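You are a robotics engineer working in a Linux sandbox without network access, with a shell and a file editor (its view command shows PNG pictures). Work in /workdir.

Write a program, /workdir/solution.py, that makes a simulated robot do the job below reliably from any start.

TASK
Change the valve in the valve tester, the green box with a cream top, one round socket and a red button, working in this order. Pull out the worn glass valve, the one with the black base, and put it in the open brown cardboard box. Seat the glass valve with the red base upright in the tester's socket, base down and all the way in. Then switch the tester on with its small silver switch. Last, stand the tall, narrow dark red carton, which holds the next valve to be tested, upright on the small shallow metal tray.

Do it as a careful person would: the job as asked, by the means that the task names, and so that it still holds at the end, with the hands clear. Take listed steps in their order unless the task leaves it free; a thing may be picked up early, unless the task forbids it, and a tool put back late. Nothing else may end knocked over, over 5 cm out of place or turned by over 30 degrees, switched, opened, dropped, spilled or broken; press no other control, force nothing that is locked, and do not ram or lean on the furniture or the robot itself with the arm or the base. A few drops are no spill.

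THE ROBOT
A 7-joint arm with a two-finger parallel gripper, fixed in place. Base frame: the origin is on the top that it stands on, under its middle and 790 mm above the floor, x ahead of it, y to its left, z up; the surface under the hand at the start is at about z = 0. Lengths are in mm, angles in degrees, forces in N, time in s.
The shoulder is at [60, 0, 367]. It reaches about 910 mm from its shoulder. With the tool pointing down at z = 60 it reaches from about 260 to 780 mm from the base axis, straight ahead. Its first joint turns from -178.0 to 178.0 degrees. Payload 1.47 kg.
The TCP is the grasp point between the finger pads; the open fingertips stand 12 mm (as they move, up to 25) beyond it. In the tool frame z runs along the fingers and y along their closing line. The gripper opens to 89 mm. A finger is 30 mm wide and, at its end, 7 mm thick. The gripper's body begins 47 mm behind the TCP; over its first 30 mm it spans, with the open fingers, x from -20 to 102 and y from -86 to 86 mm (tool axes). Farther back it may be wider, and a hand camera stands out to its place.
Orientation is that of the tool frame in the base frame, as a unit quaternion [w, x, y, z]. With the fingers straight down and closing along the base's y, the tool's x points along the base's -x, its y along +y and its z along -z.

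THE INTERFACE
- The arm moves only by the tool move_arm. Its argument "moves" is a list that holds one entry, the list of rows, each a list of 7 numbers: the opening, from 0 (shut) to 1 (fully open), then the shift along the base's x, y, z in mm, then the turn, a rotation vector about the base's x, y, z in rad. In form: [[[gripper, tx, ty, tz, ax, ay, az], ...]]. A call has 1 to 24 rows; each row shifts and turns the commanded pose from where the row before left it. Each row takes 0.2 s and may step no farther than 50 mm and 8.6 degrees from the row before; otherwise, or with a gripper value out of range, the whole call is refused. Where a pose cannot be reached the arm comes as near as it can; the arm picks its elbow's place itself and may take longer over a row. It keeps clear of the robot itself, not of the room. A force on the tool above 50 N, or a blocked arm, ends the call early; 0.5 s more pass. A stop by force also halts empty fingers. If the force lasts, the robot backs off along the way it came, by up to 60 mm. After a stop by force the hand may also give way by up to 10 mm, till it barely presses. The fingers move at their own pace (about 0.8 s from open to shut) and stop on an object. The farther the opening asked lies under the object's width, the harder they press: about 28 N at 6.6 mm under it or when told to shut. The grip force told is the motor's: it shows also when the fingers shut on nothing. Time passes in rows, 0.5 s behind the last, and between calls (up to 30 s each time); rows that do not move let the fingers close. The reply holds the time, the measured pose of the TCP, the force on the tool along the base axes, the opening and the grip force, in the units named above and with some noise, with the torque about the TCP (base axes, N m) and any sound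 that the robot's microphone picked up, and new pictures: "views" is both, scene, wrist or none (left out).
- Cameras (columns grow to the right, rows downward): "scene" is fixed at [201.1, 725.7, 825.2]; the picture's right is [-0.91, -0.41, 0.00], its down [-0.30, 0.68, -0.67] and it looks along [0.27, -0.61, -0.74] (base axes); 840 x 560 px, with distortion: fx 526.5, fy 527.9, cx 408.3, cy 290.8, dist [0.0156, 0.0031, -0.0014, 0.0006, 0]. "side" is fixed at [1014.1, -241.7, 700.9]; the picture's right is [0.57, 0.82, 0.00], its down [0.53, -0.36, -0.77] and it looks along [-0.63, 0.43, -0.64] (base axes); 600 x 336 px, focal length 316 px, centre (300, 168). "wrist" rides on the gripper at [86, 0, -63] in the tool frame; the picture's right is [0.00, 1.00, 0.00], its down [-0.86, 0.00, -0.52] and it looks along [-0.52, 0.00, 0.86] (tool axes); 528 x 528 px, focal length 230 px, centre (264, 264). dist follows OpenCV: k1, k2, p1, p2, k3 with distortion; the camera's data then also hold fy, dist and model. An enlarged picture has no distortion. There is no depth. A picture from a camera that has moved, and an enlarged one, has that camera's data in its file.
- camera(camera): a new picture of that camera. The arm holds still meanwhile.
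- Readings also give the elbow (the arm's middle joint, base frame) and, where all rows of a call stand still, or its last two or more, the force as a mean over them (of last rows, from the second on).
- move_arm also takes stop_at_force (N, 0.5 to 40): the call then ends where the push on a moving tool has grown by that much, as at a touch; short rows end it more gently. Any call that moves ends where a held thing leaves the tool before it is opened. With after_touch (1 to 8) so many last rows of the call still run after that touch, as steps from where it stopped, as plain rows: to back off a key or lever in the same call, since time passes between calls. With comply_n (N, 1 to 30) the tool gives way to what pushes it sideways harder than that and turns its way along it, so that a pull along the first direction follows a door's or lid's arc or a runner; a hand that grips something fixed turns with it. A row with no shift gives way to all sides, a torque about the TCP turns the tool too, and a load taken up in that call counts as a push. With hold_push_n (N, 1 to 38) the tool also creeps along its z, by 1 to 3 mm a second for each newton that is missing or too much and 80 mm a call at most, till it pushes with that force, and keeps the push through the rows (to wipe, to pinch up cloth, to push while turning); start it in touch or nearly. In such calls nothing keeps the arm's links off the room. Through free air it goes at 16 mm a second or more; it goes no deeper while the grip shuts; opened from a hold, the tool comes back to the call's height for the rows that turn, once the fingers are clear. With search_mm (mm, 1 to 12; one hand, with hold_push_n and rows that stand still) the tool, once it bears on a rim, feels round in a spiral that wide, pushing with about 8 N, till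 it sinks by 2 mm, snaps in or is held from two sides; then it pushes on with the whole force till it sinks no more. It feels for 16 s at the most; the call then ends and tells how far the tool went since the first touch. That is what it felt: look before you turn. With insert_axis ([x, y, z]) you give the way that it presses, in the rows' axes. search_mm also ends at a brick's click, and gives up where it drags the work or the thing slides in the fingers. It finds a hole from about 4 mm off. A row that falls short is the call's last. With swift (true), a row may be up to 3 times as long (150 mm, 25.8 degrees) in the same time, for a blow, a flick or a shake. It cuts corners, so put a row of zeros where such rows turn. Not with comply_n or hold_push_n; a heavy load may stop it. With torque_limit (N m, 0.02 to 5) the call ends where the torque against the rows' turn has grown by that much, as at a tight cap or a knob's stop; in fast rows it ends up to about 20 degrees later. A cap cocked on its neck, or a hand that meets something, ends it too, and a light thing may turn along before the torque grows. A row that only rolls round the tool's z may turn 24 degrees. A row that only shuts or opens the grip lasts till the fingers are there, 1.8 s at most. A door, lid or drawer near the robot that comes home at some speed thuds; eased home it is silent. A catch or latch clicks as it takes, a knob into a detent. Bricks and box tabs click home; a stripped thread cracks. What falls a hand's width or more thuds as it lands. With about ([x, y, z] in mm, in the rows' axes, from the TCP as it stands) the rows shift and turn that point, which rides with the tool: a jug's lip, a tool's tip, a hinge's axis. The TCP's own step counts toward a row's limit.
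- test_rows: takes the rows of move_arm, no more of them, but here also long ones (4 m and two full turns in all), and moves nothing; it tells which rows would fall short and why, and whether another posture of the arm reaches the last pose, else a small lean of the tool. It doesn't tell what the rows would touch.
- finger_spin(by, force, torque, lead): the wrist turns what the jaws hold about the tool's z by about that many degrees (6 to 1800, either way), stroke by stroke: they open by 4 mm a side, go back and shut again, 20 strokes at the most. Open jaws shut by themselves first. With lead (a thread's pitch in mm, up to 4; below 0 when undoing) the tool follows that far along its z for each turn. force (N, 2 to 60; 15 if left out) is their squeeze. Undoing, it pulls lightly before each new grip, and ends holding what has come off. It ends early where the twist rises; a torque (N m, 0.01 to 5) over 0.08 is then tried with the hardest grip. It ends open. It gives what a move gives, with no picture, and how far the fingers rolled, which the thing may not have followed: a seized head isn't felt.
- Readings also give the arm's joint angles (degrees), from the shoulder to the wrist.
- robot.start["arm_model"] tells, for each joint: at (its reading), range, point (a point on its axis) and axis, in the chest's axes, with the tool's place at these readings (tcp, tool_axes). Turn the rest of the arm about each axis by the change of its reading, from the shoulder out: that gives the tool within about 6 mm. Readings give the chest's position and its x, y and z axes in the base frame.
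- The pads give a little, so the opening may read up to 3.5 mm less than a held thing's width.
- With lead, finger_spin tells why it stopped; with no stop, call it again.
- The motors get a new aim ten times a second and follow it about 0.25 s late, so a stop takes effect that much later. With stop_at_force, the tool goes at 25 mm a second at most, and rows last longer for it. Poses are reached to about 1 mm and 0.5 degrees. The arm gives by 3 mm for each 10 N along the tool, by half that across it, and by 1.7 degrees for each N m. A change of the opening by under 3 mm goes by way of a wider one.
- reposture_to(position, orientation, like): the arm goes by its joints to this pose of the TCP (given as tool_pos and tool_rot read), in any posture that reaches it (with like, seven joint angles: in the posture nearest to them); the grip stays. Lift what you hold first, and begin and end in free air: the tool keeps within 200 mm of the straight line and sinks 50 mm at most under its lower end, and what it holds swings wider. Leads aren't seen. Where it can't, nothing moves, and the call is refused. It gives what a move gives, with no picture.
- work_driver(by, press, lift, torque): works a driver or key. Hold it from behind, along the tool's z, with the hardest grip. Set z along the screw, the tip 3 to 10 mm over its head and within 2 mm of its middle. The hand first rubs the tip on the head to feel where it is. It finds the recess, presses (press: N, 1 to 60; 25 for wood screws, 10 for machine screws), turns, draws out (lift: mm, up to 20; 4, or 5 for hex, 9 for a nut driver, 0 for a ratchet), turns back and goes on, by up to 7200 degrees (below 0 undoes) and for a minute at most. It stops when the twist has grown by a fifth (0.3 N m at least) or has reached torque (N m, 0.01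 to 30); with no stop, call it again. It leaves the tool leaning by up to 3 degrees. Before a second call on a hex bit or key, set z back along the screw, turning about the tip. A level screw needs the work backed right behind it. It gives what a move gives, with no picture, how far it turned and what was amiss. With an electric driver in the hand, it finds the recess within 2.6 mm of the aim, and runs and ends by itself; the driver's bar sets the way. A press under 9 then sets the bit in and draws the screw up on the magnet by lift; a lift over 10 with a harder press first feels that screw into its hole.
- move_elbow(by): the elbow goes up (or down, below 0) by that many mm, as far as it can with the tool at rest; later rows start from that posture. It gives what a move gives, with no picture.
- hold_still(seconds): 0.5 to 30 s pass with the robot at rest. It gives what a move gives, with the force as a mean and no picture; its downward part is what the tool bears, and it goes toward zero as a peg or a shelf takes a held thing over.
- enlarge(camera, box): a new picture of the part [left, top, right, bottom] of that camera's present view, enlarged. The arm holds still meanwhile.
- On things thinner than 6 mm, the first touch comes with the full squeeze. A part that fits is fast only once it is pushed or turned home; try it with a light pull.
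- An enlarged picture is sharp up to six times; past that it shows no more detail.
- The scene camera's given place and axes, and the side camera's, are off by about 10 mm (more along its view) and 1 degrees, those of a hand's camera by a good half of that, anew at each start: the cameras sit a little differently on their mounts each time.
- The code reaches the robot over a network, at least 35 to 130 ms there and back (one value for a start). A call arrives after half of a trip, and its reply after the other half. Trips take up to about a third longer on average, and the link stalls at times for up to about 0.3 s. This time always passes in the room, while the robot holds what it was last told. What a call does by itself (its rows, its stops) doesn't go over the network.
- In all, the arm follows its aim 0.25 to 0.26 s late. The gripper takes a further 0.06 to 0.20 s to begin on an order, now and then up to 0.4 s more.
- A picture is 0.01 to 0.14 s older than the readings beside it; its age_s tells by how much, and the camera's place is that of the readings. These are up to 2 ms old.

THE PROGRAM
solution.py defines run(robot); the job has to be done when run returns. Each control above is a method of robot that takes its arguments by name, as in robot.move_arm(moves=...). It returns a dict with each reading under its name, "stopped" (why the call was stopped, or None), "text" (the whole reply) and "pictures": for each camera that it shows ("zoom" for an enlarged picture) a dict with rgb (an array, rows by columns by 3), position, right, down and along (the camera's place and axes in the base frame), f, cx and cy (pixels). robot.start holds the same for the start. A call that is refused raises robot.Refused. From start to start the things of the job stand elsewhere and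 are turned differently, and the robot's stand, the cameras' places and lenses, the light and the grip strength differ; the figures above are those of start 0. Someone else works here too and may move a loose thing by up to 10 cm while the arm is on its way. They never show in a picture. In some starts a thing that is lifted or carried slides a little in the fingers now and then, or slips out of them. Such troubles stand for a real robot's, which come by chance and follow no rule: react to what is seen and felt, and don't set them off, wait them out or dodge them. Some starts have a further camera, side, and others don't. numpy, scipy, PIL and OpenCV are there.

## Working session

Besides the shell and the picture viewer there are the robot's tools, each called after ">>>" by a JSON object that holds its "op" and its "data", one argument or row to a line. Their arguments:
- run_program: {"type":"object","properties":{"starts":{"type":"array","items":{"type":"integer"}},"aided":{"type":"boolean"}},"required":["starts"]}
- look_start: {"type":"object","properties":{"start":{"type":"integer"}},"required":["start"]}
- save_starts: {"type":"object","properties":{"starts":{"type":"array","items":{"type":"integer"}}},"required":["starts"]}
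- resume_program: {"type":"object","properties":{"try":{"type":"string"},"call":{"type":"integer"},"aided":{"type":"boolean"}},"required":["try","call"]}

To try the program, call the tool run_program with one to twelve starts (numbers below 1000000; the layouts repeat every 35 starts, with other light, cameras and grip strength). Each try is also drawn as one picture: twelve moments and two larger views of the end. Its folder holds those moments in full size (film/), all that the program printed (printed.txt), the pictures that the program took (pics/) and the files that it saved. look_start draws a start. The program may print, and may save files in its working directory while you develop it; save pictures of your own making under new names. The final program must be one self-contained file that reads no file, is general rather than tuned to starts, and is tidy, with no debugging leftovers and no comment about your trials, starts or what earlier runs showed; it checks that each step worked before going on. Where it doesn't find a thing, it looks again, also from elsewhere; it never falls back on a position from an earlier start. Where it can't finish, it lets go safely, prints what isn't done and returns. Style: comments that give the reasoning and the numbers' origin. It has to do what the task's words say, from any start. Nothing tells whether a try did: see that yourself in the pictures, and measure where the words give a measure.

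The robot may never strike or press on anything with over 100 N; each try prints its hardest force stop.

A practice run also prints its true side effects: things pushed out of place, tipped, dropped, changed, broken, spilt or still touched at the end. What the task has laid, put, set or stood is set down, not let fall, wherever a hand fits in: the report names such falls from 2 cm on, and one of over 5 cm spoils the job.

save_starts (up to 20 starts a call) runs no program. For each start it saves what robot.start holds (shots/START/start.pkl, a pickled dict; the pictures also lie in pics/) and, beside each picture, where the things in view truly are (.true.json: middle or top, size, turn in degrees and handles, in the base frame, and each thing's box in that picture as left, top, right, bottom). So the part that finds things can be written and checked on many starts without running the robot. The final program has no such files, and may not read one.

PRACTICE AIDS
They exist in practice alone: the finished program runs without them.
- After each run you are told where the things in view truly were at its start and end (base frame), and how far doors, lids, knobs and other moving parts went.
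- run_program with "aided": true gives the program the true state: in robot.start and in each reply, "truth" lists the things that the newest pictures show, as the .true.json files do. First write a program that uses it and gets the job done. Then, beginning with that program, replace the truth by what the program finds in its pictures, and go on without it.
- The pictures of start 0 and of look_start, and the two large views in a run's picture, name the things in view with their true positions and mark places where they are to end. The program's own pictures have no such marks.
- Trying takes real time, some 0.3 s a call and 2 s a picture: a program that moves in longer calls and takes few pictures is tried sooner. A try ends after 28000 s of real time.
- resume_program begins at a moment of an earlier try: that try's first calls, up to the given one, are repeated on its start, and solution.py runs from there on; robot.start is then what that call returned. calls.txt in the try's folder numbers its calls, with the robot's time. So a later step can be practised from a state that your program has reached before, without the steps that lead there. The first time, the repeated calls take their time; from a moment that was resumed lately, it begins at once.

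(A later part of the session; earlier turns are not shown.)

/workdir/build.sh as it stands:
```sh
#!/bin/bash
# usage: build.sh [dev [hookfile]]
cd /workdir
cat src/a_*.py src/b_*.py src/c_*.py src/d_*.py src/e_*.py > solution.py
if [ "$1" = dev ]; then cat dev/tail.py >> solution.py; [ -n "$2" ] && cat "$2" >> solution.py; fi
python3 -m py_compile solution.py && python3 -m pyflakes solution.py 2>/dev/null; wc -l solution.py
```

```bash
cd /workdir; cat src/b_vision.py src/c_looks.py
```

```text
# ---------------------------------------------------------------- pictures

class Mount:
    """Where the hand camera sits on the tool. The given place is off by a centimetre or so; `fix` corrects it."""

    def __init__(self, arm):
        given = self.first_picture = arm.reply["pictures"]["wrist"]
        self.given_place = arm.axes.T @ (np.array(given["position"]) - arm.place)
        self.given_axes = arm.axes.T @ np.column_stack([given[name] for name in ("right", "down", "along")])
        self.correct(np.zeros(6))
        self.bench_tint = np.zeros(2)

    def correct(self, fix):
        """fix: a shift in mm and a turn in degrees, both in the camera's own axes."""
        self.fix = np.array(fix)
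        self.place = self.given_place + self.given_axes @ self.fix[:3]
        self.axes = self.given_axes @ turn(self.fix[3:])


class View:
    """One picture of the hand camera, tied to the tool's pose as it was read."""

    def __init__(self, picture, arm, mount):
        self.rgb, self.focal = np.asarray(picture["rgb"]), picture["f"]
        self.centre = np.array([picture["cx"], picture["cy"]]) - 0.5
        self.tool_place, self.tool_axes, self.mount = arm.place, arm.axes, mount
        self.hidden = hand_outline(arm.width)
        self.maps = {}

    @property
    def place(self):
        return self.tool_place + self.tool_axes @ self.mount.place

    @property
    def axes(self):
        return self.tool_axes @ self.mount.axes

    def project(self, points):
        local = (points - self.place) @ self.axes
        return self.centre + self.focal * local[..., :2] / np.maximum(local[..., 2:], 1.0)

    def rays(self, pixels):
        local = (pixels - self.centre) / self.focal
        return local @ self.axes[:, :2].T + self.axes[:, 2]

    def map(self, feature):
        """A per-pixel feature of the picture, NaN where the robot's own hand hides the scene. The last is kept."""
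        if feature not in self.maps:
            values = feature(self).astype(np.float32)
            values[self.hand_mask()] = np.nan
            self.maps = {feature: values}
        return self.maps[feature]

    def hand_mask(self):
        mask = np.zeros(self.rgb.shape[:2], np.uint8)
        for corners in self.hidden:
            pixels = self.project(self.tool_place + corners @ self.tool_axes.T)
            cv2.fillConvexPoly(mask, cv2.convexHull(np.clip(pixels, -9999, 9999).astype(np.int32)), 1)
        return mask > 0

    def sample(self, feature, points):
        return sample(self.map(feature), self.project(points))


def sample(image, pixels):
    flat = pixels.reshape(-1, 2).astype(np.float32)
    padded = np.concatenate([flat, np.zeros((-len(flat) % 1024 or 1024, 2), np.float32)]).reshape(-1, 1024, 2)
    values = cv2.remap(image, padded, None, cv2.INTER_LINEAR, borderValue=(np.nan,) * 4)
    return values.reshape((-1,) + image.shape[2:])[:len(flat)].reshape(pixels.shape[:-1] + image.shape[2:])


def cuboid(low, high):
    return np.array([(x, y, z) for x in (low[0], high[0]) for y in (low[1], high[1]) for z in (low[2], high[2])], float)


def hand_outline(opening):
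    """Convex solids (tool axes) that cover the parts of the hand which its own camera sees."""
    half, tip = opening / 2, fingertip(opening)
    solids = [cuboid((-24, -70, -75), (26, 70, -43))]
    for side in (-1, 1):
        pad = cuboid((-17, side * (half + 1.5), tip + 2), (17, side * (half + 10), tip - 42))
        link = np.concatenate([cuboid((-19, side * (half + 2), tip - 24), (19, side * (half + 22), tip - 45)),
                               cuboid((-19, side * 12, -45), (19, side * (0.75 * half + 56), -50))])
        solids += [pad, link]
    return solids


def ramp(values, low, high):
    return np.clip((values - low) / (high - low), 0, 1)


def brightness(view):
    """Logarithmic, so that an edge is as strong in the arm's shadow as in the light."""
    return np.log(view.rgb.mean(2) + 8.0)


def rectangle(centre, size, z, spacing=6.0, trim=3.0):
    """Points round a level rectangle, anticlockwise from above, with the direction of the edge at each."""
    points, along = [], []
    for quarter in range(4):
        ahead, length, reach = compass(90 * quarter + 90), size[1 - quarter % 2], size[quarter % 2] / 2
        for s in np.linspace(trim - length / 2, length / 2 - trim, max(2, int(length / spacing))):
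            points.append(np.array([*centre, z]) + reach * compass(90 * quarter) + s * ahead)
            along.append(ahead)
    return np.array(points), np.array(along)


def placed(points, spot):
    """Points of a thing's own frame, for the thing standing at spot = (x, y, yaw)."""
    return points @ turn_z(spot[2]).T + [spot[0], spot[1], 0.0]


def edge_pixels(view, points, along):
    """Pixels of edge points and the picture's normals there, which point to the right of `along` (outward)."""
    pixels = view.project(points)
    ahead = unit(view.project(points + along) - pixels)
    return pixels, np.column_stack([-ahead[:, 1], ahead[:, 0]])


def find_edges(image, pixels, normals, reach, least, grain):
    """Along each normal, the nearby place where the image falls most steeply: (offset in pixels, found)."""
    count = int(2 * reach / grain) + 3
    steps = np.arange(-count, count + 1) * grain / 2
    tangents = normals[:, None, ::-1] * [1, -1]
    line = pixels[:, None] + normals[:, None] * steps[:, None]
    profile = sum(sample(image, line + aside * grain * tangents) for aside in (-1, 0, 1)) / 3
    fall = np.nan_to_num(profile[:, :-4] - profile[:, 4:], nan=-1.0)
    steps = steps[2:-2]
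    peak = np.argmax((fall * (1 - 0.3 * (steps / (reach + 1)) ** 2))[:, 1:-1], 1) + 1
    before, at, after = (fall[np.arange(len(fall)), peak + k] for k in (-1, 0, 1))
    fine = np.clip((after - before) / np.maximum(4 * at - 2 * before - 2 * after, 1e-6), -1, 1)
    return steps[peak] + fine * (steps[1] - steps[0]), (at > least) & (before > 0) & (after > 0)


def fit_edges(views, feature, outline, start, spread, reaches, least, slack):
    """Adjusts parameters till the edges that `outline(parameters, view)` draws lie on edges in the pictures.

    `spread` says how far each parameter may plausibly be from `start`; the search narrows through `reaches`
    (pixels). Returns the parameters and the share of the visible outline that lies within `slack` pixels of an
    edge. That share is taken for the worst direction, since a straight edge says nothing about a shift along it.
    """
    start, spread, steps = np.array(start, float), np.array(spread, float), np.zeros(len(start))
    for reach in reaches:
        targets, visible = [], []
        for view in views:
            pixels, normals = outline(start + steps * spread, view)
            offset, found = find_edges(view.map(feature), pixels, normals, reach, least, max(1.0, slack / 2))
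            targets.append((found, normals[found], (pixels + normals * offset[:, None])[found]))
            visible.append(normals[np.isfinite(sample(view.map(feature), pixels))])

        def misfit(trial):
            gaps = [np.sum((outline(start + trial * spread, view)[0][found] - goal) * normals, 1)
                    for view, (found, normals, goal) in zip(views, targets)]
            return np.concatenate(gaps + [trial])

        result = least_squares(misfit, steps, loss="cauchy", f_scale=max(slack, reach / 2) / 2, max_nfev=12)
        steps = result.x
    borne_out = np.concatenate([normals for _, normals, _ in targets])[np.abs(result.fun[:-len(start)]) < slack]
    ways = np.array([compass(angle)[:2] for angle in range(0, 180, 15)]).T
    share = np.sum((borne_out @ ways) ** 2, 0) / (np.sum((np.concatenate(visible) @ ways) ** 2, 0) + 1)
    return start + steps * spread, share.min()


# ---------------------------------------------------------------- the lie of the bench

def tint(view):
    """Red and blue against green, as logarithms and with the bench as zero: the same in light and shadow."""
    logs = np.log(cv2.GaussianBlur(view.rgb.astype(np.float32), (0, 0), 0.6) + 6.0)
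    return logs[..., ::2] - logs[..., 1:2] - view.mount.bench_tint


def texture(view):
    """What two pictures of the same spot share: colour, and brightness less the slow change that shadows bring."""
    light = cv2.GaussianBlur(brightness(view), (0, 0), 0.6)
    return np.dstack([light - cv2.GaussianBlur(light, (0, 0), 5), view.map(tint)])


def level_points(view, pixels, z):
    rays = view.rays(pixels)
    return view.place + rays * ((z - view.place[2]) / np.minimum(rays[..., 2], -1e-3))[..., None]


def stereo_points(view, others):
    """Plane-sweep stereo at half size: the edge points for which one height clearly matches the others best."""
    eye = view.place[2]
    heights = eye - 1 / np.linspace(1 / (eye + 20), 1 / max(eye - 250, 0.42 * eye), 64)
    corners = np.float32([[100, 100], [400, 100], [400, 400], [100, 400]])
    own = view.map(texture)[:440:2, ::2]
    change = sum(np.abs(cv2.Sobel(own, -1, dx, 1 - dx)).sum(2) for dx in (0, 1))
    rows, columns = np.nonzero(np.nan_to_num(change) > 0.8)
    own = np.nan_to_num(own, nan=9.0)
    costs = np.zeros((len(others), len(heights), len(rows)), np.float32)
    for cost, other in zip(costs, others):
        image = np.nan_to_num(other.map(texture), nan=-9.0)
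        for level, z in enumerate(heights):
            warp = cv2.getPerspectiveTransform(corners / 2, np.float32(other.project(level_points(view, corners, z))))
            seen = cv2.warpPerspective(image, warp, own.shape[1::-1], flags=cv2.INTER_LINEAR | cv2.WARP_INVERSE_MAP,
                                       borderValue=(-9.0,) * 3)
            gap = np.minimum(cv2.transform(cv2.absdiff(own, seen), np.ones((1, 3))), 0.5)
            cost[level] = cv2.blur(gap, (3, 3))[rows, columns]
    costs = np.sort(costs, 0)[:2].mean(0)
    best = costs.argmin(0)
    rival = np.where(np.abs(np.arange(len(heights))[:, None] - best) > 4, costs, 9).min(0)
    sure = (costs.min(0) < 0.75 * rival) & (best < len(heights) - 1)
    return level_points(view, 2.0 * np.column_stack([columns, rows])[sure], heights[best[sure]])


def height_at(heights, points):
    return ndimage.map_coordinates(heights, np.moveaxis((points - GROUND[0, 0]) / CELL, -1, 0)[:2], order=0)


def relief(views):
    """The height of whatever stands on each cell of GROUND, from points that three pictures agree on."""
    shape = GROUND.shape[:2] + (54,)
    votes, hit = np.zeros(shape, np.uint8), np.zeros(shape, bool)
    for view in views:
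        others = sorted(views, key=lambda other: np.linalg.norm(other.place - view.place))[1:5]
        cells = np.rint((stereo_points(view, others) - GROUND[0, 0]) / CELL).astype(int)
        own = np.zeros(shape, bool)
        own[tuple(cells[((cells >= 0) & (cells < shape)).all(1)].T)] = True
        hit |= own
        votes += ndimage.maximum_filter(own, 3)
    heights = ((hit & (votes >= 3)) * np.arange(shape[2]) * CELL).max(2)
    # Plain faces give stereo nothing to match. Round tall things, where the hand could meet such a face, a place
    # counts as solid too if it looks unlike the bench from all sides.
    tall = ndimage.binary_opening(heights > 160, iterations=2)
    if tall.any():
        near = ndimage.distance_transform_edt(~tall) * CELL < 90
        levels = np.arange(CELL, heights[tall].max(), CELL)
        seen = np.array([view.sample(coloured, GROUND[near][:, None] + levels[:, None] * UP) for view in views])
        solid = (np.nansum(1 - seen, 0) < 1.0) & (np.isfinite(seen).sum(0) >= 4)
        heights[near] = np.maximum(heights[near], np.cumprod(solid, 1).sum(1) * CELL)
    return heights


# ---------------------------------------------------------------- how things look

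def redness(view):
    """1 on red paint. Wood, card and orange plastic lack blue against green and so drop out."""
    red, blue = view.map(tint).transpose(2, 0, 1)
    return ramp(red - 1.5 * np.abs(blue), 0.2, 0.45)


def balanced(view):
    """Red, green and blue, scaled so that the bench is grey, in units of 40 grey levels."""
    scale = 40 * np.exp([view.mount.bench_tint[0], 0, view.mount.bench_tint[1]])
    return (cv2.GaussianBlur(view.rgb.astype(np.float32), (0, 0), 0.7) / scale).transpose(2, 0, 1)


def blush(view):
    """Redness in plain grey levels, for edges: blur doesn't shift these, and dark parts bring in no noise."""
    red, green, blue = balanced(view)
    return red - green - 1.5 * np.maximum(green - blue, 0)


def ochre(view):
    """The same for brown card."""
    red, green, blue = balanced(view)
    return red - blue - np.abs(red + blue - 2 * green)


def cardboard(view):
    """1 on brown card, whose tint is about (0.25, -0.27), and up to (0.4, -0.45) deep inside the box."""
    red, blue = view.map(tint).transpose(2, 0, 1)
    return ramp(red, 0.05, 0.2) * ramp(-blue, 0.08, 0.22) * ramp(np.abs(red + blue + 0.03), 0.26, 0.14)


def light(view):
    """1 on the palest tenth of the picture, as the cream panel is, and 0 on the bench or anything darker."""
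    level = brightness(view)
    return ramp(level - np.median(level[:350]), 0.2, 0.7)


def coloured(view):
    return ramp(np.linalg.norm(view.map(tint), axis=2), 0.1, 0.2)


def darkness(view):
    return -brightness(view)


def patch(centre, size, z, spacing=4.0):
    xs, ys = (np.linspace(c - s / 2, c + s / 2, int(s / spacing) + 1) for c, s in zip(centre, size))
    return np.stack(np.meshgrid(xs, ys, [z]), -1).reshape(-1, 3)


def circle(radius, z, angles=range(0, 360, 15)):
    """Points of a level circle, with the anticlockwise direction at each."""
    return np.array([radius * compass(a) + z * UP for a in angles]), np.array([compass(a + 90) for a in angles])


class Plan:
    """The pictures laid onto level planes, to score a thing's look at every place of a stretch of bench at once."""

    CELL = 3.0

    def __init__(self, views, heights, low, high):
        self.views, self.heights, self.layers = views, heights, {}
        self.grid = np.stack(np.meshgrid(*(np.arange(a, b, self.CELL) for a, b in zip(low, high)), indexing="ij"), -1)
        self.yaw = 0.0

    def layer(self, feature, z):
        """A feature of the pictures at height z or, for a pair of numbers, whether the relief lies between them."""
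        if (feature, z) not in self.layers:
            points = np.dstack([self.grid, np.full(self.grid.shape[:2], z)])
            if isinstance(feature, tuple):
                values = np.abs(height_at(self.heights, points) - np.mean(feature))[None] <= np.ptp(feature) / 2
            else:
                values = np.array([view.sample(feature, points) for view in self.views])
            self.layers[feature, z] = np.float32(np.nansum(values, 0) / np.maximum(np.isfinite(values).sum(0), 1))
        return self.layers[feature, z]

    def at(self, feature, points):
        """The feature's mean over a few points of about one height."""
        cells = (points[:, :2] - self.grid[0, 0]) / self.CELL
        return ndimage.map_coordinates(self.layer(feature, 5 * round(points[:, 2].mean() / 5)), cells.T, order=1).mean()

    def mean(self, feature, points):
        """For a thing at each place and at self.yaw: the feature's mean over these points of its own frame."""
        cells = np.rint(placed(points, (0, 0, self.yaw))[:, :2] / self.CELL).astype(int)
        reach = np.abs(cells).max()
        kernel = np.zeros((2 * reach + 1,) * 2, np.float32)
        np.add.at(kernel, tuple((cells + reach).T), 1 / len(cells))
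        return cv2.filter2D(self.layer(feature, points[0, 2]), -1, kernel, borderType=cv2.BORDER_CONSTANT)

    def open_views(self, thing):
        """The pictures in which nothing stands in front of the thing's lower part."""
        views = []
        for view in self.views:
            sight = np.linspace(thing.foot + 10 * UP, view.place, 60)
            sight = sight[~thing.covers(sight, 15)]
            if (height_at(self.heights, sight) < sight[:, 2] + 15).all():
                views.append(view)
        return views

    def best(self, score, yaws, count=8):
        """The likeliest few spots (x, y, yaw), at least 30 mm apart, with their scores."""
        scores = []
        for self.yaw in yaws:
            scores.append(score(self.mean))
        turn, top = np.argmax(scores, 0), np.max(scores, 0)
        for _ in range(count):
            cell = np.unravel_index(top.argmax(), top.shape)
            yield np.array([*self.grid[cell], yaws[turn[cell]]]), top[cell]
            top[np.linalg.norm(self.grid - self.grid[cell], axis=2) < 30] = 0
```

```bash
cd /workdir; sed -n 1,270p src/d_things.py
```

```text
# ---------------------------------------------------------------- the things of the job

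SPINS = np.arange(-150, 151, 10.0)  # the tool's yaw against the arm's heading; the last joint allows a little more


def within(corners, points):
    """Which points lie within the corners' convex hull, seen from above."""
    outline = cv2.convexHull(np.float32(corners[:, :2]))[:, 0]
    sides = np.roll(outline, -1, 0) - outline
    away = points[..., None, :2] - outline
    return (sides[:, 0] * away[..., 1] - sides[:, 1] * away[..., 0] >= 0).all(-1)


class Thing:
    """Something of known shape and size. `foot` is the middle of its underside and `axes` its own frame, z up."""

    name, size = "", (0, 0, 0)
    # Its outline is an edge in `feature` of at least `least`, within `slack` mm of the model's. Where it stands,
    # more than the share `sure` of that outline shows; beside it, one or two sides match at the most.
    feature, least, slack, sure = None, 0.15, 0.8, 0.45
    yaws, lowest, small = [0], 0, False  # the turns to try; its least height in the relief; whether to enlarge it
    play = (8, 8, 0, 0, 0, 8)  # how far a fit may shift and turn it; it stays on the surface that it stands on
    vouched = False  # set where a search from several sides found it at a place that a single look had doubted

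    def __init__(self, foot, axes):
        self.foot, self.axes = np.array(foot, float), np.array(axes, float)

    @property
    def yaw(self):
        return bearing(self.axes[:, 0])

    @property
    def middle(self):
        return self.at([0, 0, self.size[2] / 2])

    @property
    def upright(self):
        return self.axes[2, 2] > 0.95

    def at(self, points):
        return self.foot + np.asarray(points, float) @ self.axes.T

    def local(self, points):
        return (points - self.foot) @ self.axes

    def out_of(self, place, axes):
        """The same thing in the base frame, if it is given in the frame that has this place and these axes."""
        return type(self)(place + axes @ self.foot, axes @ self.axes)

    def into(self, place, axes):
        return self.out_of(-place @ axes, axes.T)

    def corners(self, margin=0.0):
        x, y, z = self.size
        return cuboid((-x / 2 - margin, -y / 2 - margin, -margin), (x / 2 + margin, y / 2 + margin, z + margin))

    def apart(self, other):
        """How far its corners are, at the most, from those of another estimate of the same thing."""
        return np.linalg.norm(self.at(self.corners()) - other.at(self.corners()), axis=1).max()

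    def parts(self):
        """Cuboids (centre, size) in its own frame that the hand keeps off."""
        return [((0, 0, self.size[2] / 2), self.size)]

    def blocks(self):
        return [(self.at(centre), self.axes, size) for centre, size in self.parts()]

    def covers(self, points, margin):
        """Which of these points lie under or over the thing, or within the margin of that."""
        return within(self.at(self.corners(margin)), points)

    @classmethod
    def find(cls, plan):
        """The best of the likely spots whose outline the pictures bear out and whose height is right, or None."""
        best, best_mark = None, 0.0
        for spot, score in plan.best(cls.score, cls.yaws):
            if score < 0.12:
                break
            thing = cls([*spot[:2], 0], turn_z(spot[2]))
            views = plan.open_views(thing)
            if views and np.percentile(np.append(plan.heights[thing.covers(GROUND, 0)], 0), 85) >= cls.lowest:
                thing, share = thing.fitted(views)
                if share > cls.sure and score * share ** 2 > best_mark:
                    best, best_mark = thing, score * share ** 2
        return best

    def silhouette(self, view, corners, spacing):
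        """Points along the outline that a convex solid with these corners has in the picture, evenly spread there."""
        pixels = view.project(self.at(corners))
        ring = cv2.convexHull(np.float32(pixels), clockwise=True, returnPoints=False)[:, 0]
        points, along = [], []
        for a, b in zip(ring, np.roll(ring, -1)):
            count = np.linalg.norm(pixels[b] - pixels[a]) / (spacing * self.scale(view))
            shares = np.linspace(0.08, 0.92, int(np.clip(count, 2, 60)))
            points += [corners[a] + share * (corners[b] - corners[a]) for share in shares]
            along += [unit(corners[b] - corners[a])] * len(shares)
        return np.array(points), np.array(along)

    def scale(self, view):
        """Pixels for each millimetre at its distance."""
        return view.focal / np.linalg.norm(self.middle - view.place)

    def fitted(self, views, play=None, frame=np.eye(3), reach=7.0):
        """A copy moved onto the edges in these pictures, and the share of its outline that was borne out.

        `play` (mm, degrees) is along and about the axes of `frame`; `reach` is in mm.
        """
        def moved(change):
            return type(self)(self.foot + frame @ change[:3], turn(frame @ change[3:]) @ self.axes)

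        edges = {view: self.edges(view) for view in views}

        def outline(change, view):
            thing, (points, along) = moved(change), edges[view]
            return edge_pixels(view, thing.at(points), along @ thing.axes.T)

        per_mm = max(self.scale(view) for view in views)
        slack = max(1.5, self.slack * per_mm)
        reaches = np.maximum(reach * per_mm * np.array([1, 0.6, 0.3, 0.15]), 1.5 * slack)
        change, share = fit_edges(views, type(self).feature, outline, np.zeros(6), play or self.play, reaches,
                                  self.least, slack)
        return moved(change), share


class Place(Thing):
    """Somewhere to set a thing down. spots() gives rows of x, y, z, the lean allowed and the cost of the spot."""

    # The hand comes and leaves `hover` above its lowest pose. A touch that comes over `leeway` mm early is a touch
    # on the rim.
    floor, rim, hover, leeway = 0.0, 0.0, 70.0, 7.0

    def askew(self, attitudes):
        """The cost of each of these attitudes (axes) of the thing that is set down."""
        return 0.0


class Tester(Place):
    """Its frame: the middle of the panel, x to the right and y to the back for someone reading the panel."""

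    name, size, feature, yaws = "valve tester", (200, 170, 60), brightness, range(0, 360, 6)
    sure, floor, rim = 0.4, 60.0, 14.0
    SOCKET = np.array([30, 25, 64.0])  # the floor of the socket, which is 36 mm wide inside
    SWITCH = np.array([-70, -40, 60.0])  # the lever's pivot
    DISPLAY = patch((45, -45), (62, 15), 60, 1.5)

    @staticmethod
    def score(mean):
        """A pale panel with a dark edge, a dark display and a red button."""
        panel = np.concatenate([patch((-45, 30), (85, 85), 60, 8), patch((0, -68), (170, 10), 60, 8),
                                patch((78, 25), (20, 90), 60, 8)])
        return (mean(light, panel) * (1 - mean(light, rectangle((0, 0), (206, 176), 60)[0]))
                * (1 - mean(light, Tester.DISPLAY)) * mean(redness, patch((-20, -50), (12, 8), 65)))

    def edges(self, view):
        (panel, around), (display, along) = rectangle((0, 0), (190, 160), 60), rectangle((45, -45), (74, 24), 60)
        return np.concatenate([panel, display]), np.concatenate([around, -along])

    def parts(self):
        """Its case, socket, switch and button."""
        return [((0, 0, 30), self.size), ((30, 25, 69), (42, 42, 18)), ((-70, -40, 72), (14, 28, 26)),
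                ((-20, -50, 64), (28, 22, 10))]

    def spots(self):
        return np.array([[*self.at(self.SOCKET), 0, 0]])

    def holds(self, valve):
        return valve.upright and np.linalg.norm(self.local(valve.foot) - self.SOCKET) < 7

    def is_on(self, view):
        """Its display then shows figures as bright as the panel beside it; else it is 2 or more darker all over."""
        display, panel = (view.sample(brightness, self.at(self.DISPLAY + [0, y, 0])) for y in (0, 23))
        return np.percentile(np.nan_to_num(display), 90) > np.median(np.nan_to_num(panel, nan=6.0)) - 1

    def calibrated(self, views):
        """Fits the panel's place and the camera's seat on the hand together, and corrects the mount.

        The panel is a flat pattern of known size, so pictures from several sides tell the two apart. The last
        parameter is how far blur makes pale parts spread, in pixels.
        """
        mount, (points, along) = views[0].mount, self.edges(None)

        def outline(parameters, view):
            if not np.array_equal(mount.fix, parameters[3:9]):
                mount.correct(parameters[3:9])
            pixels, normals = edge_pixels(view, placed(points, parameters), along @ turn_z(parameters[2]).T)
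            return pixels + parameters[9] * normals, normals

        best, share = fit_edges(views, brightness, outline, [*self.foot[:2], self.yaw, *mount.fix, 0.6],
                                (20, 20, 5, 6, 6, 12, 0.7, 0.7, 0.7, 0.5), (12, 8, 4, 2, 2), 0.15, 1.5)
        mount.correct(best[3:9] if share > self.sure else np.zeros(6))
        for view in views:
            view.maps.clear()
        if share <= self.sure:
            raise Trouble("the valve tester isn't seen well")
        return Tester([*best[:2], 0], turn_z(best[2]))


class Lamp(Thing):
    """The work lamp over the tester (shade and arm, in the tester's frame). It hangs above the hand camera's view."""

    def parts(self):
        return [((0, -44, 560), (130, 130, 100)), ((-150, 25, 580), (300, 200, 50))]


class Box(Place):
    """Open at the top, 200 by 160 mm inside; its flaps hang down outside."""

    name, size, feature, yaws = "cardboard box", (248, 208, 100), ochre, range(0, 180, 5)
    least, slack, floor, rim, hover, leeway = 0.08, 3.0, 6.0, 94.0, 115.0, 30.0

    @staticmethod
    def score(mean):
        """Card all over its opening and along its rim, and none just outside that."""
        return (mean(cardboard, patch((0, 0), (190, 150), 100, 10))
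                * mean(cardboard, rectangle((0, 0), (204, 164), 100)[0]) ** 2
                * (1 - mean(cardboard, rectangle((0, 0), (230, 190), 100)[0])))

    def edges(self, view):
        """The rim, wherever the flaps don't stand out beyond it in the picture."""
        rim = cuboid((-108, -88, 100), (108, 88, 100))[::2]
        points, along = self.silhouette(view, np.concatenate([rim, cuboid((-124, -104, 25), (124, 104, 25))[::2]]), 8)
        return points[points[:, 2] > 99], along[points[:, 2] > 99]

    def parts(self):
        walls = []
        for side in (-1, 1):
            walls += [((side * 104, 0, 50), (8, 176, 100)), ((0, side * 84, 50), (216, 8, 100)),
                      ((side * 114, 0, 32), (20, 176, 64)), ((0, side * 94, 32), (216, 20, 64))]
        return walls

    def spots(self):
        """Best in the middle and upright. A valve leaning by 12 degrees still rights itself; beyond, it is laid."""
        floor = patch((0, 0), (150, 110), self.floor, 11)
        return np.array([[*self.at(point), lean, np.hypot(*point[:2]) / 20 + cost]
                         for point in floor for lean, cost in ((0, 0), (12, 12), (30, 40), (90, 45), (-90, 45))])

    def holds(self, thing):
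        return (np.abs(self.local(thing.middle)) < (100, 80, 70)).all()

    def is_filled(self, view):
        """Whether something other than card shows on its floor, at least as large as a valve's base (750 sq mm)."""
        return 16 * np.sum(view.sample(cardboard, self.at(patch((0, 0), (180, 140), self.floor, 4))) < 0.3) > 750


class Tray(Place):
    """Sheet metal 2 mm thick; the carton has 16 mm to spare on each side of it."""

    name, size, feature, yaws = "metal tray", (94, 70, 14), brightness, range(0, 180, 5)
    least, slack, sure, floor, rim, hover = 0.1, 1.6, 0.58, 2.0, 12.0, 90.0

    @staticmethod
    def score(mean):
        """A low ring in the relief, grey within. Its rim shines: on each side it is brighter than the bench outside."""
        sides = [mean(brightness, patch(middle, size, 14, 3))
                 - mean(brightness, patch(middle + 6 * unit(np.array(middle, float)), size, 14, 3))
                 for middle, size in (((44, 0), (0, 60)), ((-44, 0), (0, 60)), ((0, 32), (84, 0)), ((0, -32), (84, 0)))]
        return (np.prod(ramp(np.array(sides), -0.05, 0.5), 0) ** 0.25
                * mean((10, 25), rectangle((0, 0), (90, 66), 14, 4)[0])
                * (1 - mean(coloured, patch((0, 0), (70, 46), 2))) ** 2)

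    def edges(self, view):
        return rectangle((0, 0), self.size[:2], 14, 3)

    def spots(self):
        return np.array([[*self.at([x, 0, self.floor]), 0, abs(x) / 2] for x in (0, -12, 12)])

    def askew(self, attitudes):
        """Square with the tray, the carton has most room on it."""
```

```bash
cd /workdir; sed -n 271,530p src/d_things.py
```

```text
        return 0.15 * np.abs(wrap(bearing(attitudes[..., 0]) - self.yaw, 90))

    def holds(self, thing):
        return thing.upright and (np.abs(self.local(thing.at(thing.corners()))[:, :2]) < (47, 35)).all()


class Bench(Place):
    """Bare bench between the things of the job, where a thing can be stood up, turned or left."""

    name, leeway = "bench", np.inf  # it has no rim, so any touch will do

    def __init__(self, room, item):
        near = item.middle * [1, 1, 0]
        super().__init__(near, turn_z(room.linkage.heading(near)))
        things = [thing for kind, thing in room.things.items() if kind not in (Lamp, type(item))]
        known = np.concatenate([[near]] + [thing.at(thing.corners()) for thing in things])
        # The bench is convex, so it extends under all that lies between things that stand on it.
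        bare = within(known, GROUND) & (ndimage.maximum_filter(room.heights, 17) < 10)
        for thing in things:
            bare &= ~thing.covers(GROUND, 45)
        self.bare = GROUND[::4, ::4][bare[::4, ::4]]
        cramped = 100 - room.gap(self.bare + 100 * UP, type(item))
        self.costs = np.linalg.norm(self.bare - near, axis=1) / 100 + cramped / 5

    def spots(self):
        """Upright if at all possible; else lying, and then not again where there was no room to stand it up."""
        laying = np.where(np.linalg.norm(self.bare - self.foot, axis=1) < 70, 80, 60)
        rows = [[*spot, lean, cost + extra * bool(lean)] for spot, cost, extra in zip(self.bare, self.costs, laying)
                for lean in (0, 90, -90)]
        return np.reshape(rows, (-1, 5))

    def askew(self, attitudes):
        """What lies with its top away from the robot is the easiest to stand up with the next grip."""
        return -20 * attitudes[..., 2] @ self.axes[:, 0]


class Item(Thing):
    """Something to be carried: `width` across where it is gripped, and within `radius` of its long axis."""

    width, radius = 0.0, 0.0
    slopes, fallen_play = (0,), None  # how steeply it may lie propped on something, and how freely it is then fitted

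    @property
    def opening(self):
        """The fingers' opening for coming down round it. What has fallen tends to lie close to other things."""
        if self.upright:
            return self.width + 26
        return self.width * np.abs(unit(np.cross(UP, self.axes[:, 2])) @ self.axes).sum() + 14

    def gripped(self, place, axes):
        """In the axes of a tool that has shut on it there; the fingers centre it and turn it square."""
        held = self.into(place, axes)
        across, along = np.array([0, 1, 0]), unit(held.axes[:, 2] * [1, 0, 1])
        return type(self)(held.middle * [1, 0, 1] - along * self.size[2] / 2,
                          np.column_stack([np.cross(across, along), across, along]))

    def spheres(self):
        """They reach 10 mm beyond the foot, since it may slide that far in the fingers on the way."""
        heights = np.linspace(self.radius - 10, self.size[2] - self.radius, 5)
        return np.array([[*self.at([0, 0, z]), self.radius] for z in heights])

    def grip_yaws(self, heading):
        return heading + SPINS

    def grips(self, heading):
        """Groups of (poses, costs); all poses of a group hold the thing in the same way.

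        A deep grip leaves most length to slide along. A slight lean outward suits the arm, and turns the camera
        toward the thing.
        """
        if not self.upright:
            yield from self.lying_grips(heading)
            return
        yaws = self.grip_yaws(heading)
        for depth, shallow in ((28, 0), (19, 6), (10, 14), (2, 24)):
            for pitch, awkward in ((10, 0), (20, 0.5), (0, 1), (28, 2), (-10, 3), (36, 4), (45, 7)):
                poses = np.array([[*self.at([0, 0, self.size[2] - depth]), yaw, pitch] for yaw in yaws])
                yield poses, shallow + awkward + np.abs(yaws - heading) / 40

    def lying_grips(self, heading):
        """The hand leans so that a quarter turn about the closing line stands the thing up, or else stays steep.

        Best is a grip near the top end with the fingertips just over what it lies on; in a tight spot they only
        reach past its axis.
        """
        toward_top, half = bearing(self.axes[:, 2]), self.size[0] / 2
        holds = np.array([[*self.at([0, 0, self.size[2] - back]) - below * UP, abs(back - 25) / 4 + half - below]
                          for back in (15, 25, *range(35, self.size[2] - 10, 15)) for below in (half - 3.5, 4)])
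        for side, pitch in ((0, -25), (180, 60), (0, -33), (180, 48), (0, -15), (0, 0), (180, 0), (0, 20), (180, 20)):
            # How far the fingers' lower corners hang under the TCP.
            hang = fingertip(self.width) * np.cos(np.radians(pitch)) + 15 * abs(np.sin(np.radians(pitch)))
            spin = wrap(toward_top + side - heading)
            poses = np.array([[*hold[:3] + hang * UP, heading + spin, pitch] for hold in holds])
            yield poses, holds[:, 3] + abs(spin) / 40

    @classmethod
    def find_fallen(cls, plan, room):
        """Standing or lying anywhere: a blob of its size that is new in the relief, with its colours and outline."""
        new = (room.gap(GROUND + plan.heights[..., None] * UP) > 12) & within(plan.grid.reshape(-1, 2), GROUND)
        labels, count = ndimage.label(ndimage.binary_closing(new))
        guesses = []
        for blob in (labels == label for label in range(1, count + 1)):
            if not 12 <= blob.sum() <= 350:
                continue
            cells = GROUND[blob]
            middle = cells.mean(0)
            floor = max([0] + [thing.floor for thing in room.things.values()
                               if isinstance(thing, Place) and thing.covers(middle, 0)])
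            if np.percentile(plan.heights[blob], 80) - floor > 0.65 * cls.size[2]:
                guesses += [cls(middle + floor * UP, turn_z(yaw)) for yaw in cls.yaws[::3]]
            # The blob lacks whatever part is plain or lies close to another thing, so it may be off to either end.
            along = np.linalg.eigh(np.cov(cells.T))[1][:, 2]
            middle += along * np.percentile((cells - middle) @ along, [2, 98]).mean() + floor * UP
            for way in (along, -along):
                for slope in cls.slopes:
                    axes = np.column_stack([UP, np.cross(way, UP), way]) @ turn([0, slope, 0])
                    foot = middle + (np.abs(axes[2]) @ cls.size * UP - cls.size[2] * axes[:, 2]) / 2
                    guesses += [cls(foot + off * way, axes) for off in (0, -10, 10)]
        fits = [guess.fitted(plan.views, None if guess.upright else cls.fallen_play, reach=10.0)
                for guess in guesses if guess.likeness(plan) > 0.2]
        thing, share = max(fits, key=lambda fit: fit[1] * fit[0].likeness(plan), default=(None, 0))
        return thing if share > cls.sure else None

    def shows(self, plan, feature, z, aside=0.0):
        """The feature's mean in the pictures at this height on its long axis, or aside of that."""
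        return plan.at(feature, self.at(patch((0, aside), (8, 8), z)))


class Carton(Item):
    """Square in plan, so it is gripped across either pair of faces."""

    name, size, feature, yaws = "dark red carton", (38, 38, 95), blush, range(0, 90, 8)
    least, slack, lowest, width, radius = 0.08, 1.2, 75, 38.0, 26.0
    slopes, fallen_play = (0, 20, 45), (8, 8, 6, 10, 10, 10)

    @staticmethod
    def score(mean):
        """Red from its top down to its foot, and not red round its top."""
        return (mean(redness, patch((0, 0), (30, 30), 95)) * mean(redness, patch((0, 0), (26, 26), 55))
                * mean(redness, patch((0, 0), (26, 26), 10))
                * (1 - mean(redness, rectangle((0, 0), (48, 48), 95, 4)[0])))

    def edges(self, view):
        """Between the fingers its top lies in the hand's shadow, so the side toward the camera stands out as well."""
        corners = self.corners()
        points, along = self.silhouette(view, corners, 2.5)
        if np.linalg.norm(self.at([0, 0, 95]) - view.place) < 130:
            side = self.silhouette(view, corners[np.argsort(corners[:, :2] @ self.local(view.place)[:2])[4:]], 2.5)
            upper = side[0][:, 2] > 94
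            points, along = np.concatenate([points, side[0][upper]]), np.concatenate([along, side[1][upper]])
        return points, along

    def likeness(self, plan):
        return self.shows(plan, redness, 50)

    def righted(self, views):
        """The same carton with its ends told apart: two faces have a white band 33 mm from the foot."""
        band = []
        for face in map(turn_z, (0, 90, 180, 270)):
            points = self.at(np.array([[(19, y, z) for y in (-10, 10)] for z in (95 - 33, 33)]) @ face.T)
            band += [np.subtract(*view.sample(redness, points).mean(1)) for view in views
                     if unit(self.local(view.place) - 19 * face[:, 0]) @ face[:, 0] > 0.15]
        return self if np.nansum(band) >= 0 else Carton(self.at([0, 0, 95]), self.axes * [1, -1, -1])

    def grip_yaws(self, heading):
        return heading + wrap(self.yaw + 90 * np.arange(4) - heading)


class Valve(Item):
    """A base 31 mm wide and 21 high under a glass 28 mm wide."""

    size, small, width, radius = (31, 31, 81), True, 28.0, 16.0

    @property
    def play(self):
        """Standing, it looks the same however it is turned."""
        return (8, 8, 0, 0, 0, 0 if self.upright else 8)

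    def edges(self, view):
        """Clear glass shows little outline, so these are mainly the base's."""
        if not self.upright:
            return self.silhouette(view, np.concatenate([circle(15.5, z)[0] for z in (0, 21)]), 1.5)
        eye = self.local(view.place)
        # The near foot of the glass is an edge that faces inward.
        points, along = circle(14.1, 21, bearing(eye) + np.arange(-75, 76, 5))
        return tuple(np.concatenate(part) for part in zip((points, -along), *self.lines(eye)))

    @classmethod
    def find_on(cls, tester, heights):
        """Glass has no colour to go by; a valve on the tester is known as the thing of its height there."""
        high = tester.covers(GROUND, 10) & (heights > 110) & (heights < 165)
        labels, count = ndimage.label(ndimage.binary_closing(high))
        if count == 0:
            return None
        blob = labels == 1 + np.argmax(np.bincount(labels.ravel())[1:])
        middle, socket = GROUND[blob].mean(0), tester.at(Tester.SOCKET)
        if blob.sum() < 5:
            return None
        return cls(socket if np.linalg.norm((middle - socket)[:2]) < 14 else middle + 60 * UP, np.eye(3))


class RedValve(Valve):
    """The new valve, which stands on the bench."""

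    name, feature, least, lowest = "valve with the red base", blush, 0.08, 40
    slopes = (0, 20, -20)  # flat, or with either end on something as low as the tray's rim

    @staticmethod
    def score(mean):
        """A red ring of the base's size, with no red round it or above it."""
        return (mean(redness, circle(12, 10)[0]) * (1 - mean(redness, circle(23, 10)[0])) ** 2
                * (1 - mean(redness, patch((0, 0), (12, 12), 55))))

    def likeness(self, plan):
        return self.shows(plan, redness, 10) * (1 - self.shows(plan, redness, 65))

    def lines(self, eye):
        """The base's near lower edge, its far upper edge, and its two sides, whose spacing tells its distance."""
        near, graze = bearing(eye), np.degrees(np.arccos(15.5 / max(15.5, np.hypot(*eye[:2]))))
        yield circle(15.5, 0, near + np.arange(-75, 76, 5))
        yield circle(15.5, 20, near + np.r_[70:150:5, 215:295:5])
        for side in (-1, 1) if graze > 60 else ():
            points = 15.3 * compass(near + side * graze) + np.arange(1, 20)[:, None] * UP
            yield points, np.tile(side * UP, (len(points), 1))


class WornValve(Valve):
    """The old valve, which stands on the tester."""

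    name, feature, least, slack, sure = "valve with the black base", darkness, 0.05, 0.7, 0.5

    @classmethod
    def find(cls, plan):
        """It has no colour to score the bench by; find_on and find_fallen go by the relief instead."""
        return None

    def edges(self, view):
        """Lying, its glass shows too, as a little darker than the ground under it."""
        points, along = super().edges(view)
        if self.upright:
            return points, along
        glass = np.concatenate([circle(radius, z)[0] for radius, z in ((14, 22), (14, 68), (10, 77), (4, 81))])
        more, ahead = self.silhouette(view, glass, 1.5)
        return np.concatenate([points, more[more[:, 2] > 24]]), np.concatenate([along, ahead[more[:, 2] > 24]])

    def likeness(self, plan):
        """All along, it is 0.3 to 0.7 darker than the bench beside it, or in the box as much less like card.

        Only its middle line may shine, so that is left out.
        """
        dark, card = np.array([[[self.shows(plan, feature, z, aside) for aside in (-24, -10, 10, 24)]
                                for z in (10, 40, 65)] for feature in (darkness, cardboard)])
        contrast = np.maximum(dark[:, 1:3].mean(1) - dark[:, ::3].min(1), card[:, ::3].min(1) - card[:, 1:3].mean(1))
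        return ramp(contrast.min(), 0, 0.4) * (1 - self.shows(plan, coloured, 10))

    def lines(self, eye):
        """The base's side mirrors the panel; what stands out is its upper rim and the silvered dome."""
        yield circle(15.4, 20, bearing(eye) + np.arange(-110, 111, 5))
        yield circle(12.4, 68, bearing(eye) + np.arange(70, 291, 5))
```

```bash
cd /workdir; rm -rf tmp/src_030; cp -r src tmp/src_030; ./build.sh; awk 'length>120' solution.py | wc -l; tail -15 solution.py; grep -n -i -E "open\(|pickle|truth|debug|start [0-9]|trial|TODO" solution.py; md5sum solution.py
```

```text
1674 solution.py
0
                self.room.mishaps.append(self.arm.pose)
        return False


def run(robot):
    job = Job(robot)
    steps = [("finding the valve tester", job.survey, 3),
             ("putting the worn valve in the box", lambda attempt: job.bring(WornValve, Box), 14),
             ("seating the new valve", lambda attempt: job.bring(RedValve, Tester), 14),
             ("switching the tester on", job.switch_on, 5),
             ("standing the carton on the tray", lambda attempt: job.bring(Carton, Tray), 14)]
    while steps and job.persist(*steps[0][1:]):
        steps.pop(0)
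    job.persist(job.finish, 4)
    print("Not done: " + "; ".join(step[0] for step in steps) if steps else "All steps are done.")
532:        def misfit(trial):
533:            gaps = [np.sum((outline(start + trial * spread, view)[0][found] - goal) * normals, 1)
535:            return np.concatenate(gaps + [trial])
1605:        # The fingertips start 32 mm in front of the pivot and half way up the lever, which is about 20 mm long:
c7468a6fc902153002bc71d8e757be74  solution.py
```

```bash
cd /workdir; sed -i 's/\btrial\b/change/g' src/b_vision.py; ./build.sh; sed -n 528,540p solution.py; awk 'length>120' solution.py | wc -l; md5sum solution.py
```

```text
1674 solution.py
            offset, found = find_edges(view.map(feature), pixels, normals, reach, least, max(1.0, slack / 2))
            targets.append((found, normals[found], (pixels + normals * offset[:, None])[found]))
            visible.append(normals[np.isfinite(sample(view.map(feature), pixels))])

        def misfit(change):
            gaps = [np.sum((outline(start + change * spread, view)[0][found] - goal) * normals, 1)
                    for view, (found, normals, goal) in zip(views, targets)]
            return np.concatenate(gaps + [change])

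        result = least_squares(misfit, steps, loss="cauchy", f_scale=max(slack, reach / 2) / 2, max_nfev=12)
        steps = result.x
    borne_out = np.concatenate([normals for _, normals, _ in targets])[np.abs(result.fun[:-len(start)]) < slack]
    ways = np.array([compass(angle)[:2] for angle in range(0, 180, 15)]).T
0
3763a51b1e7ca32925665f77ea5c3736  solution.py
```

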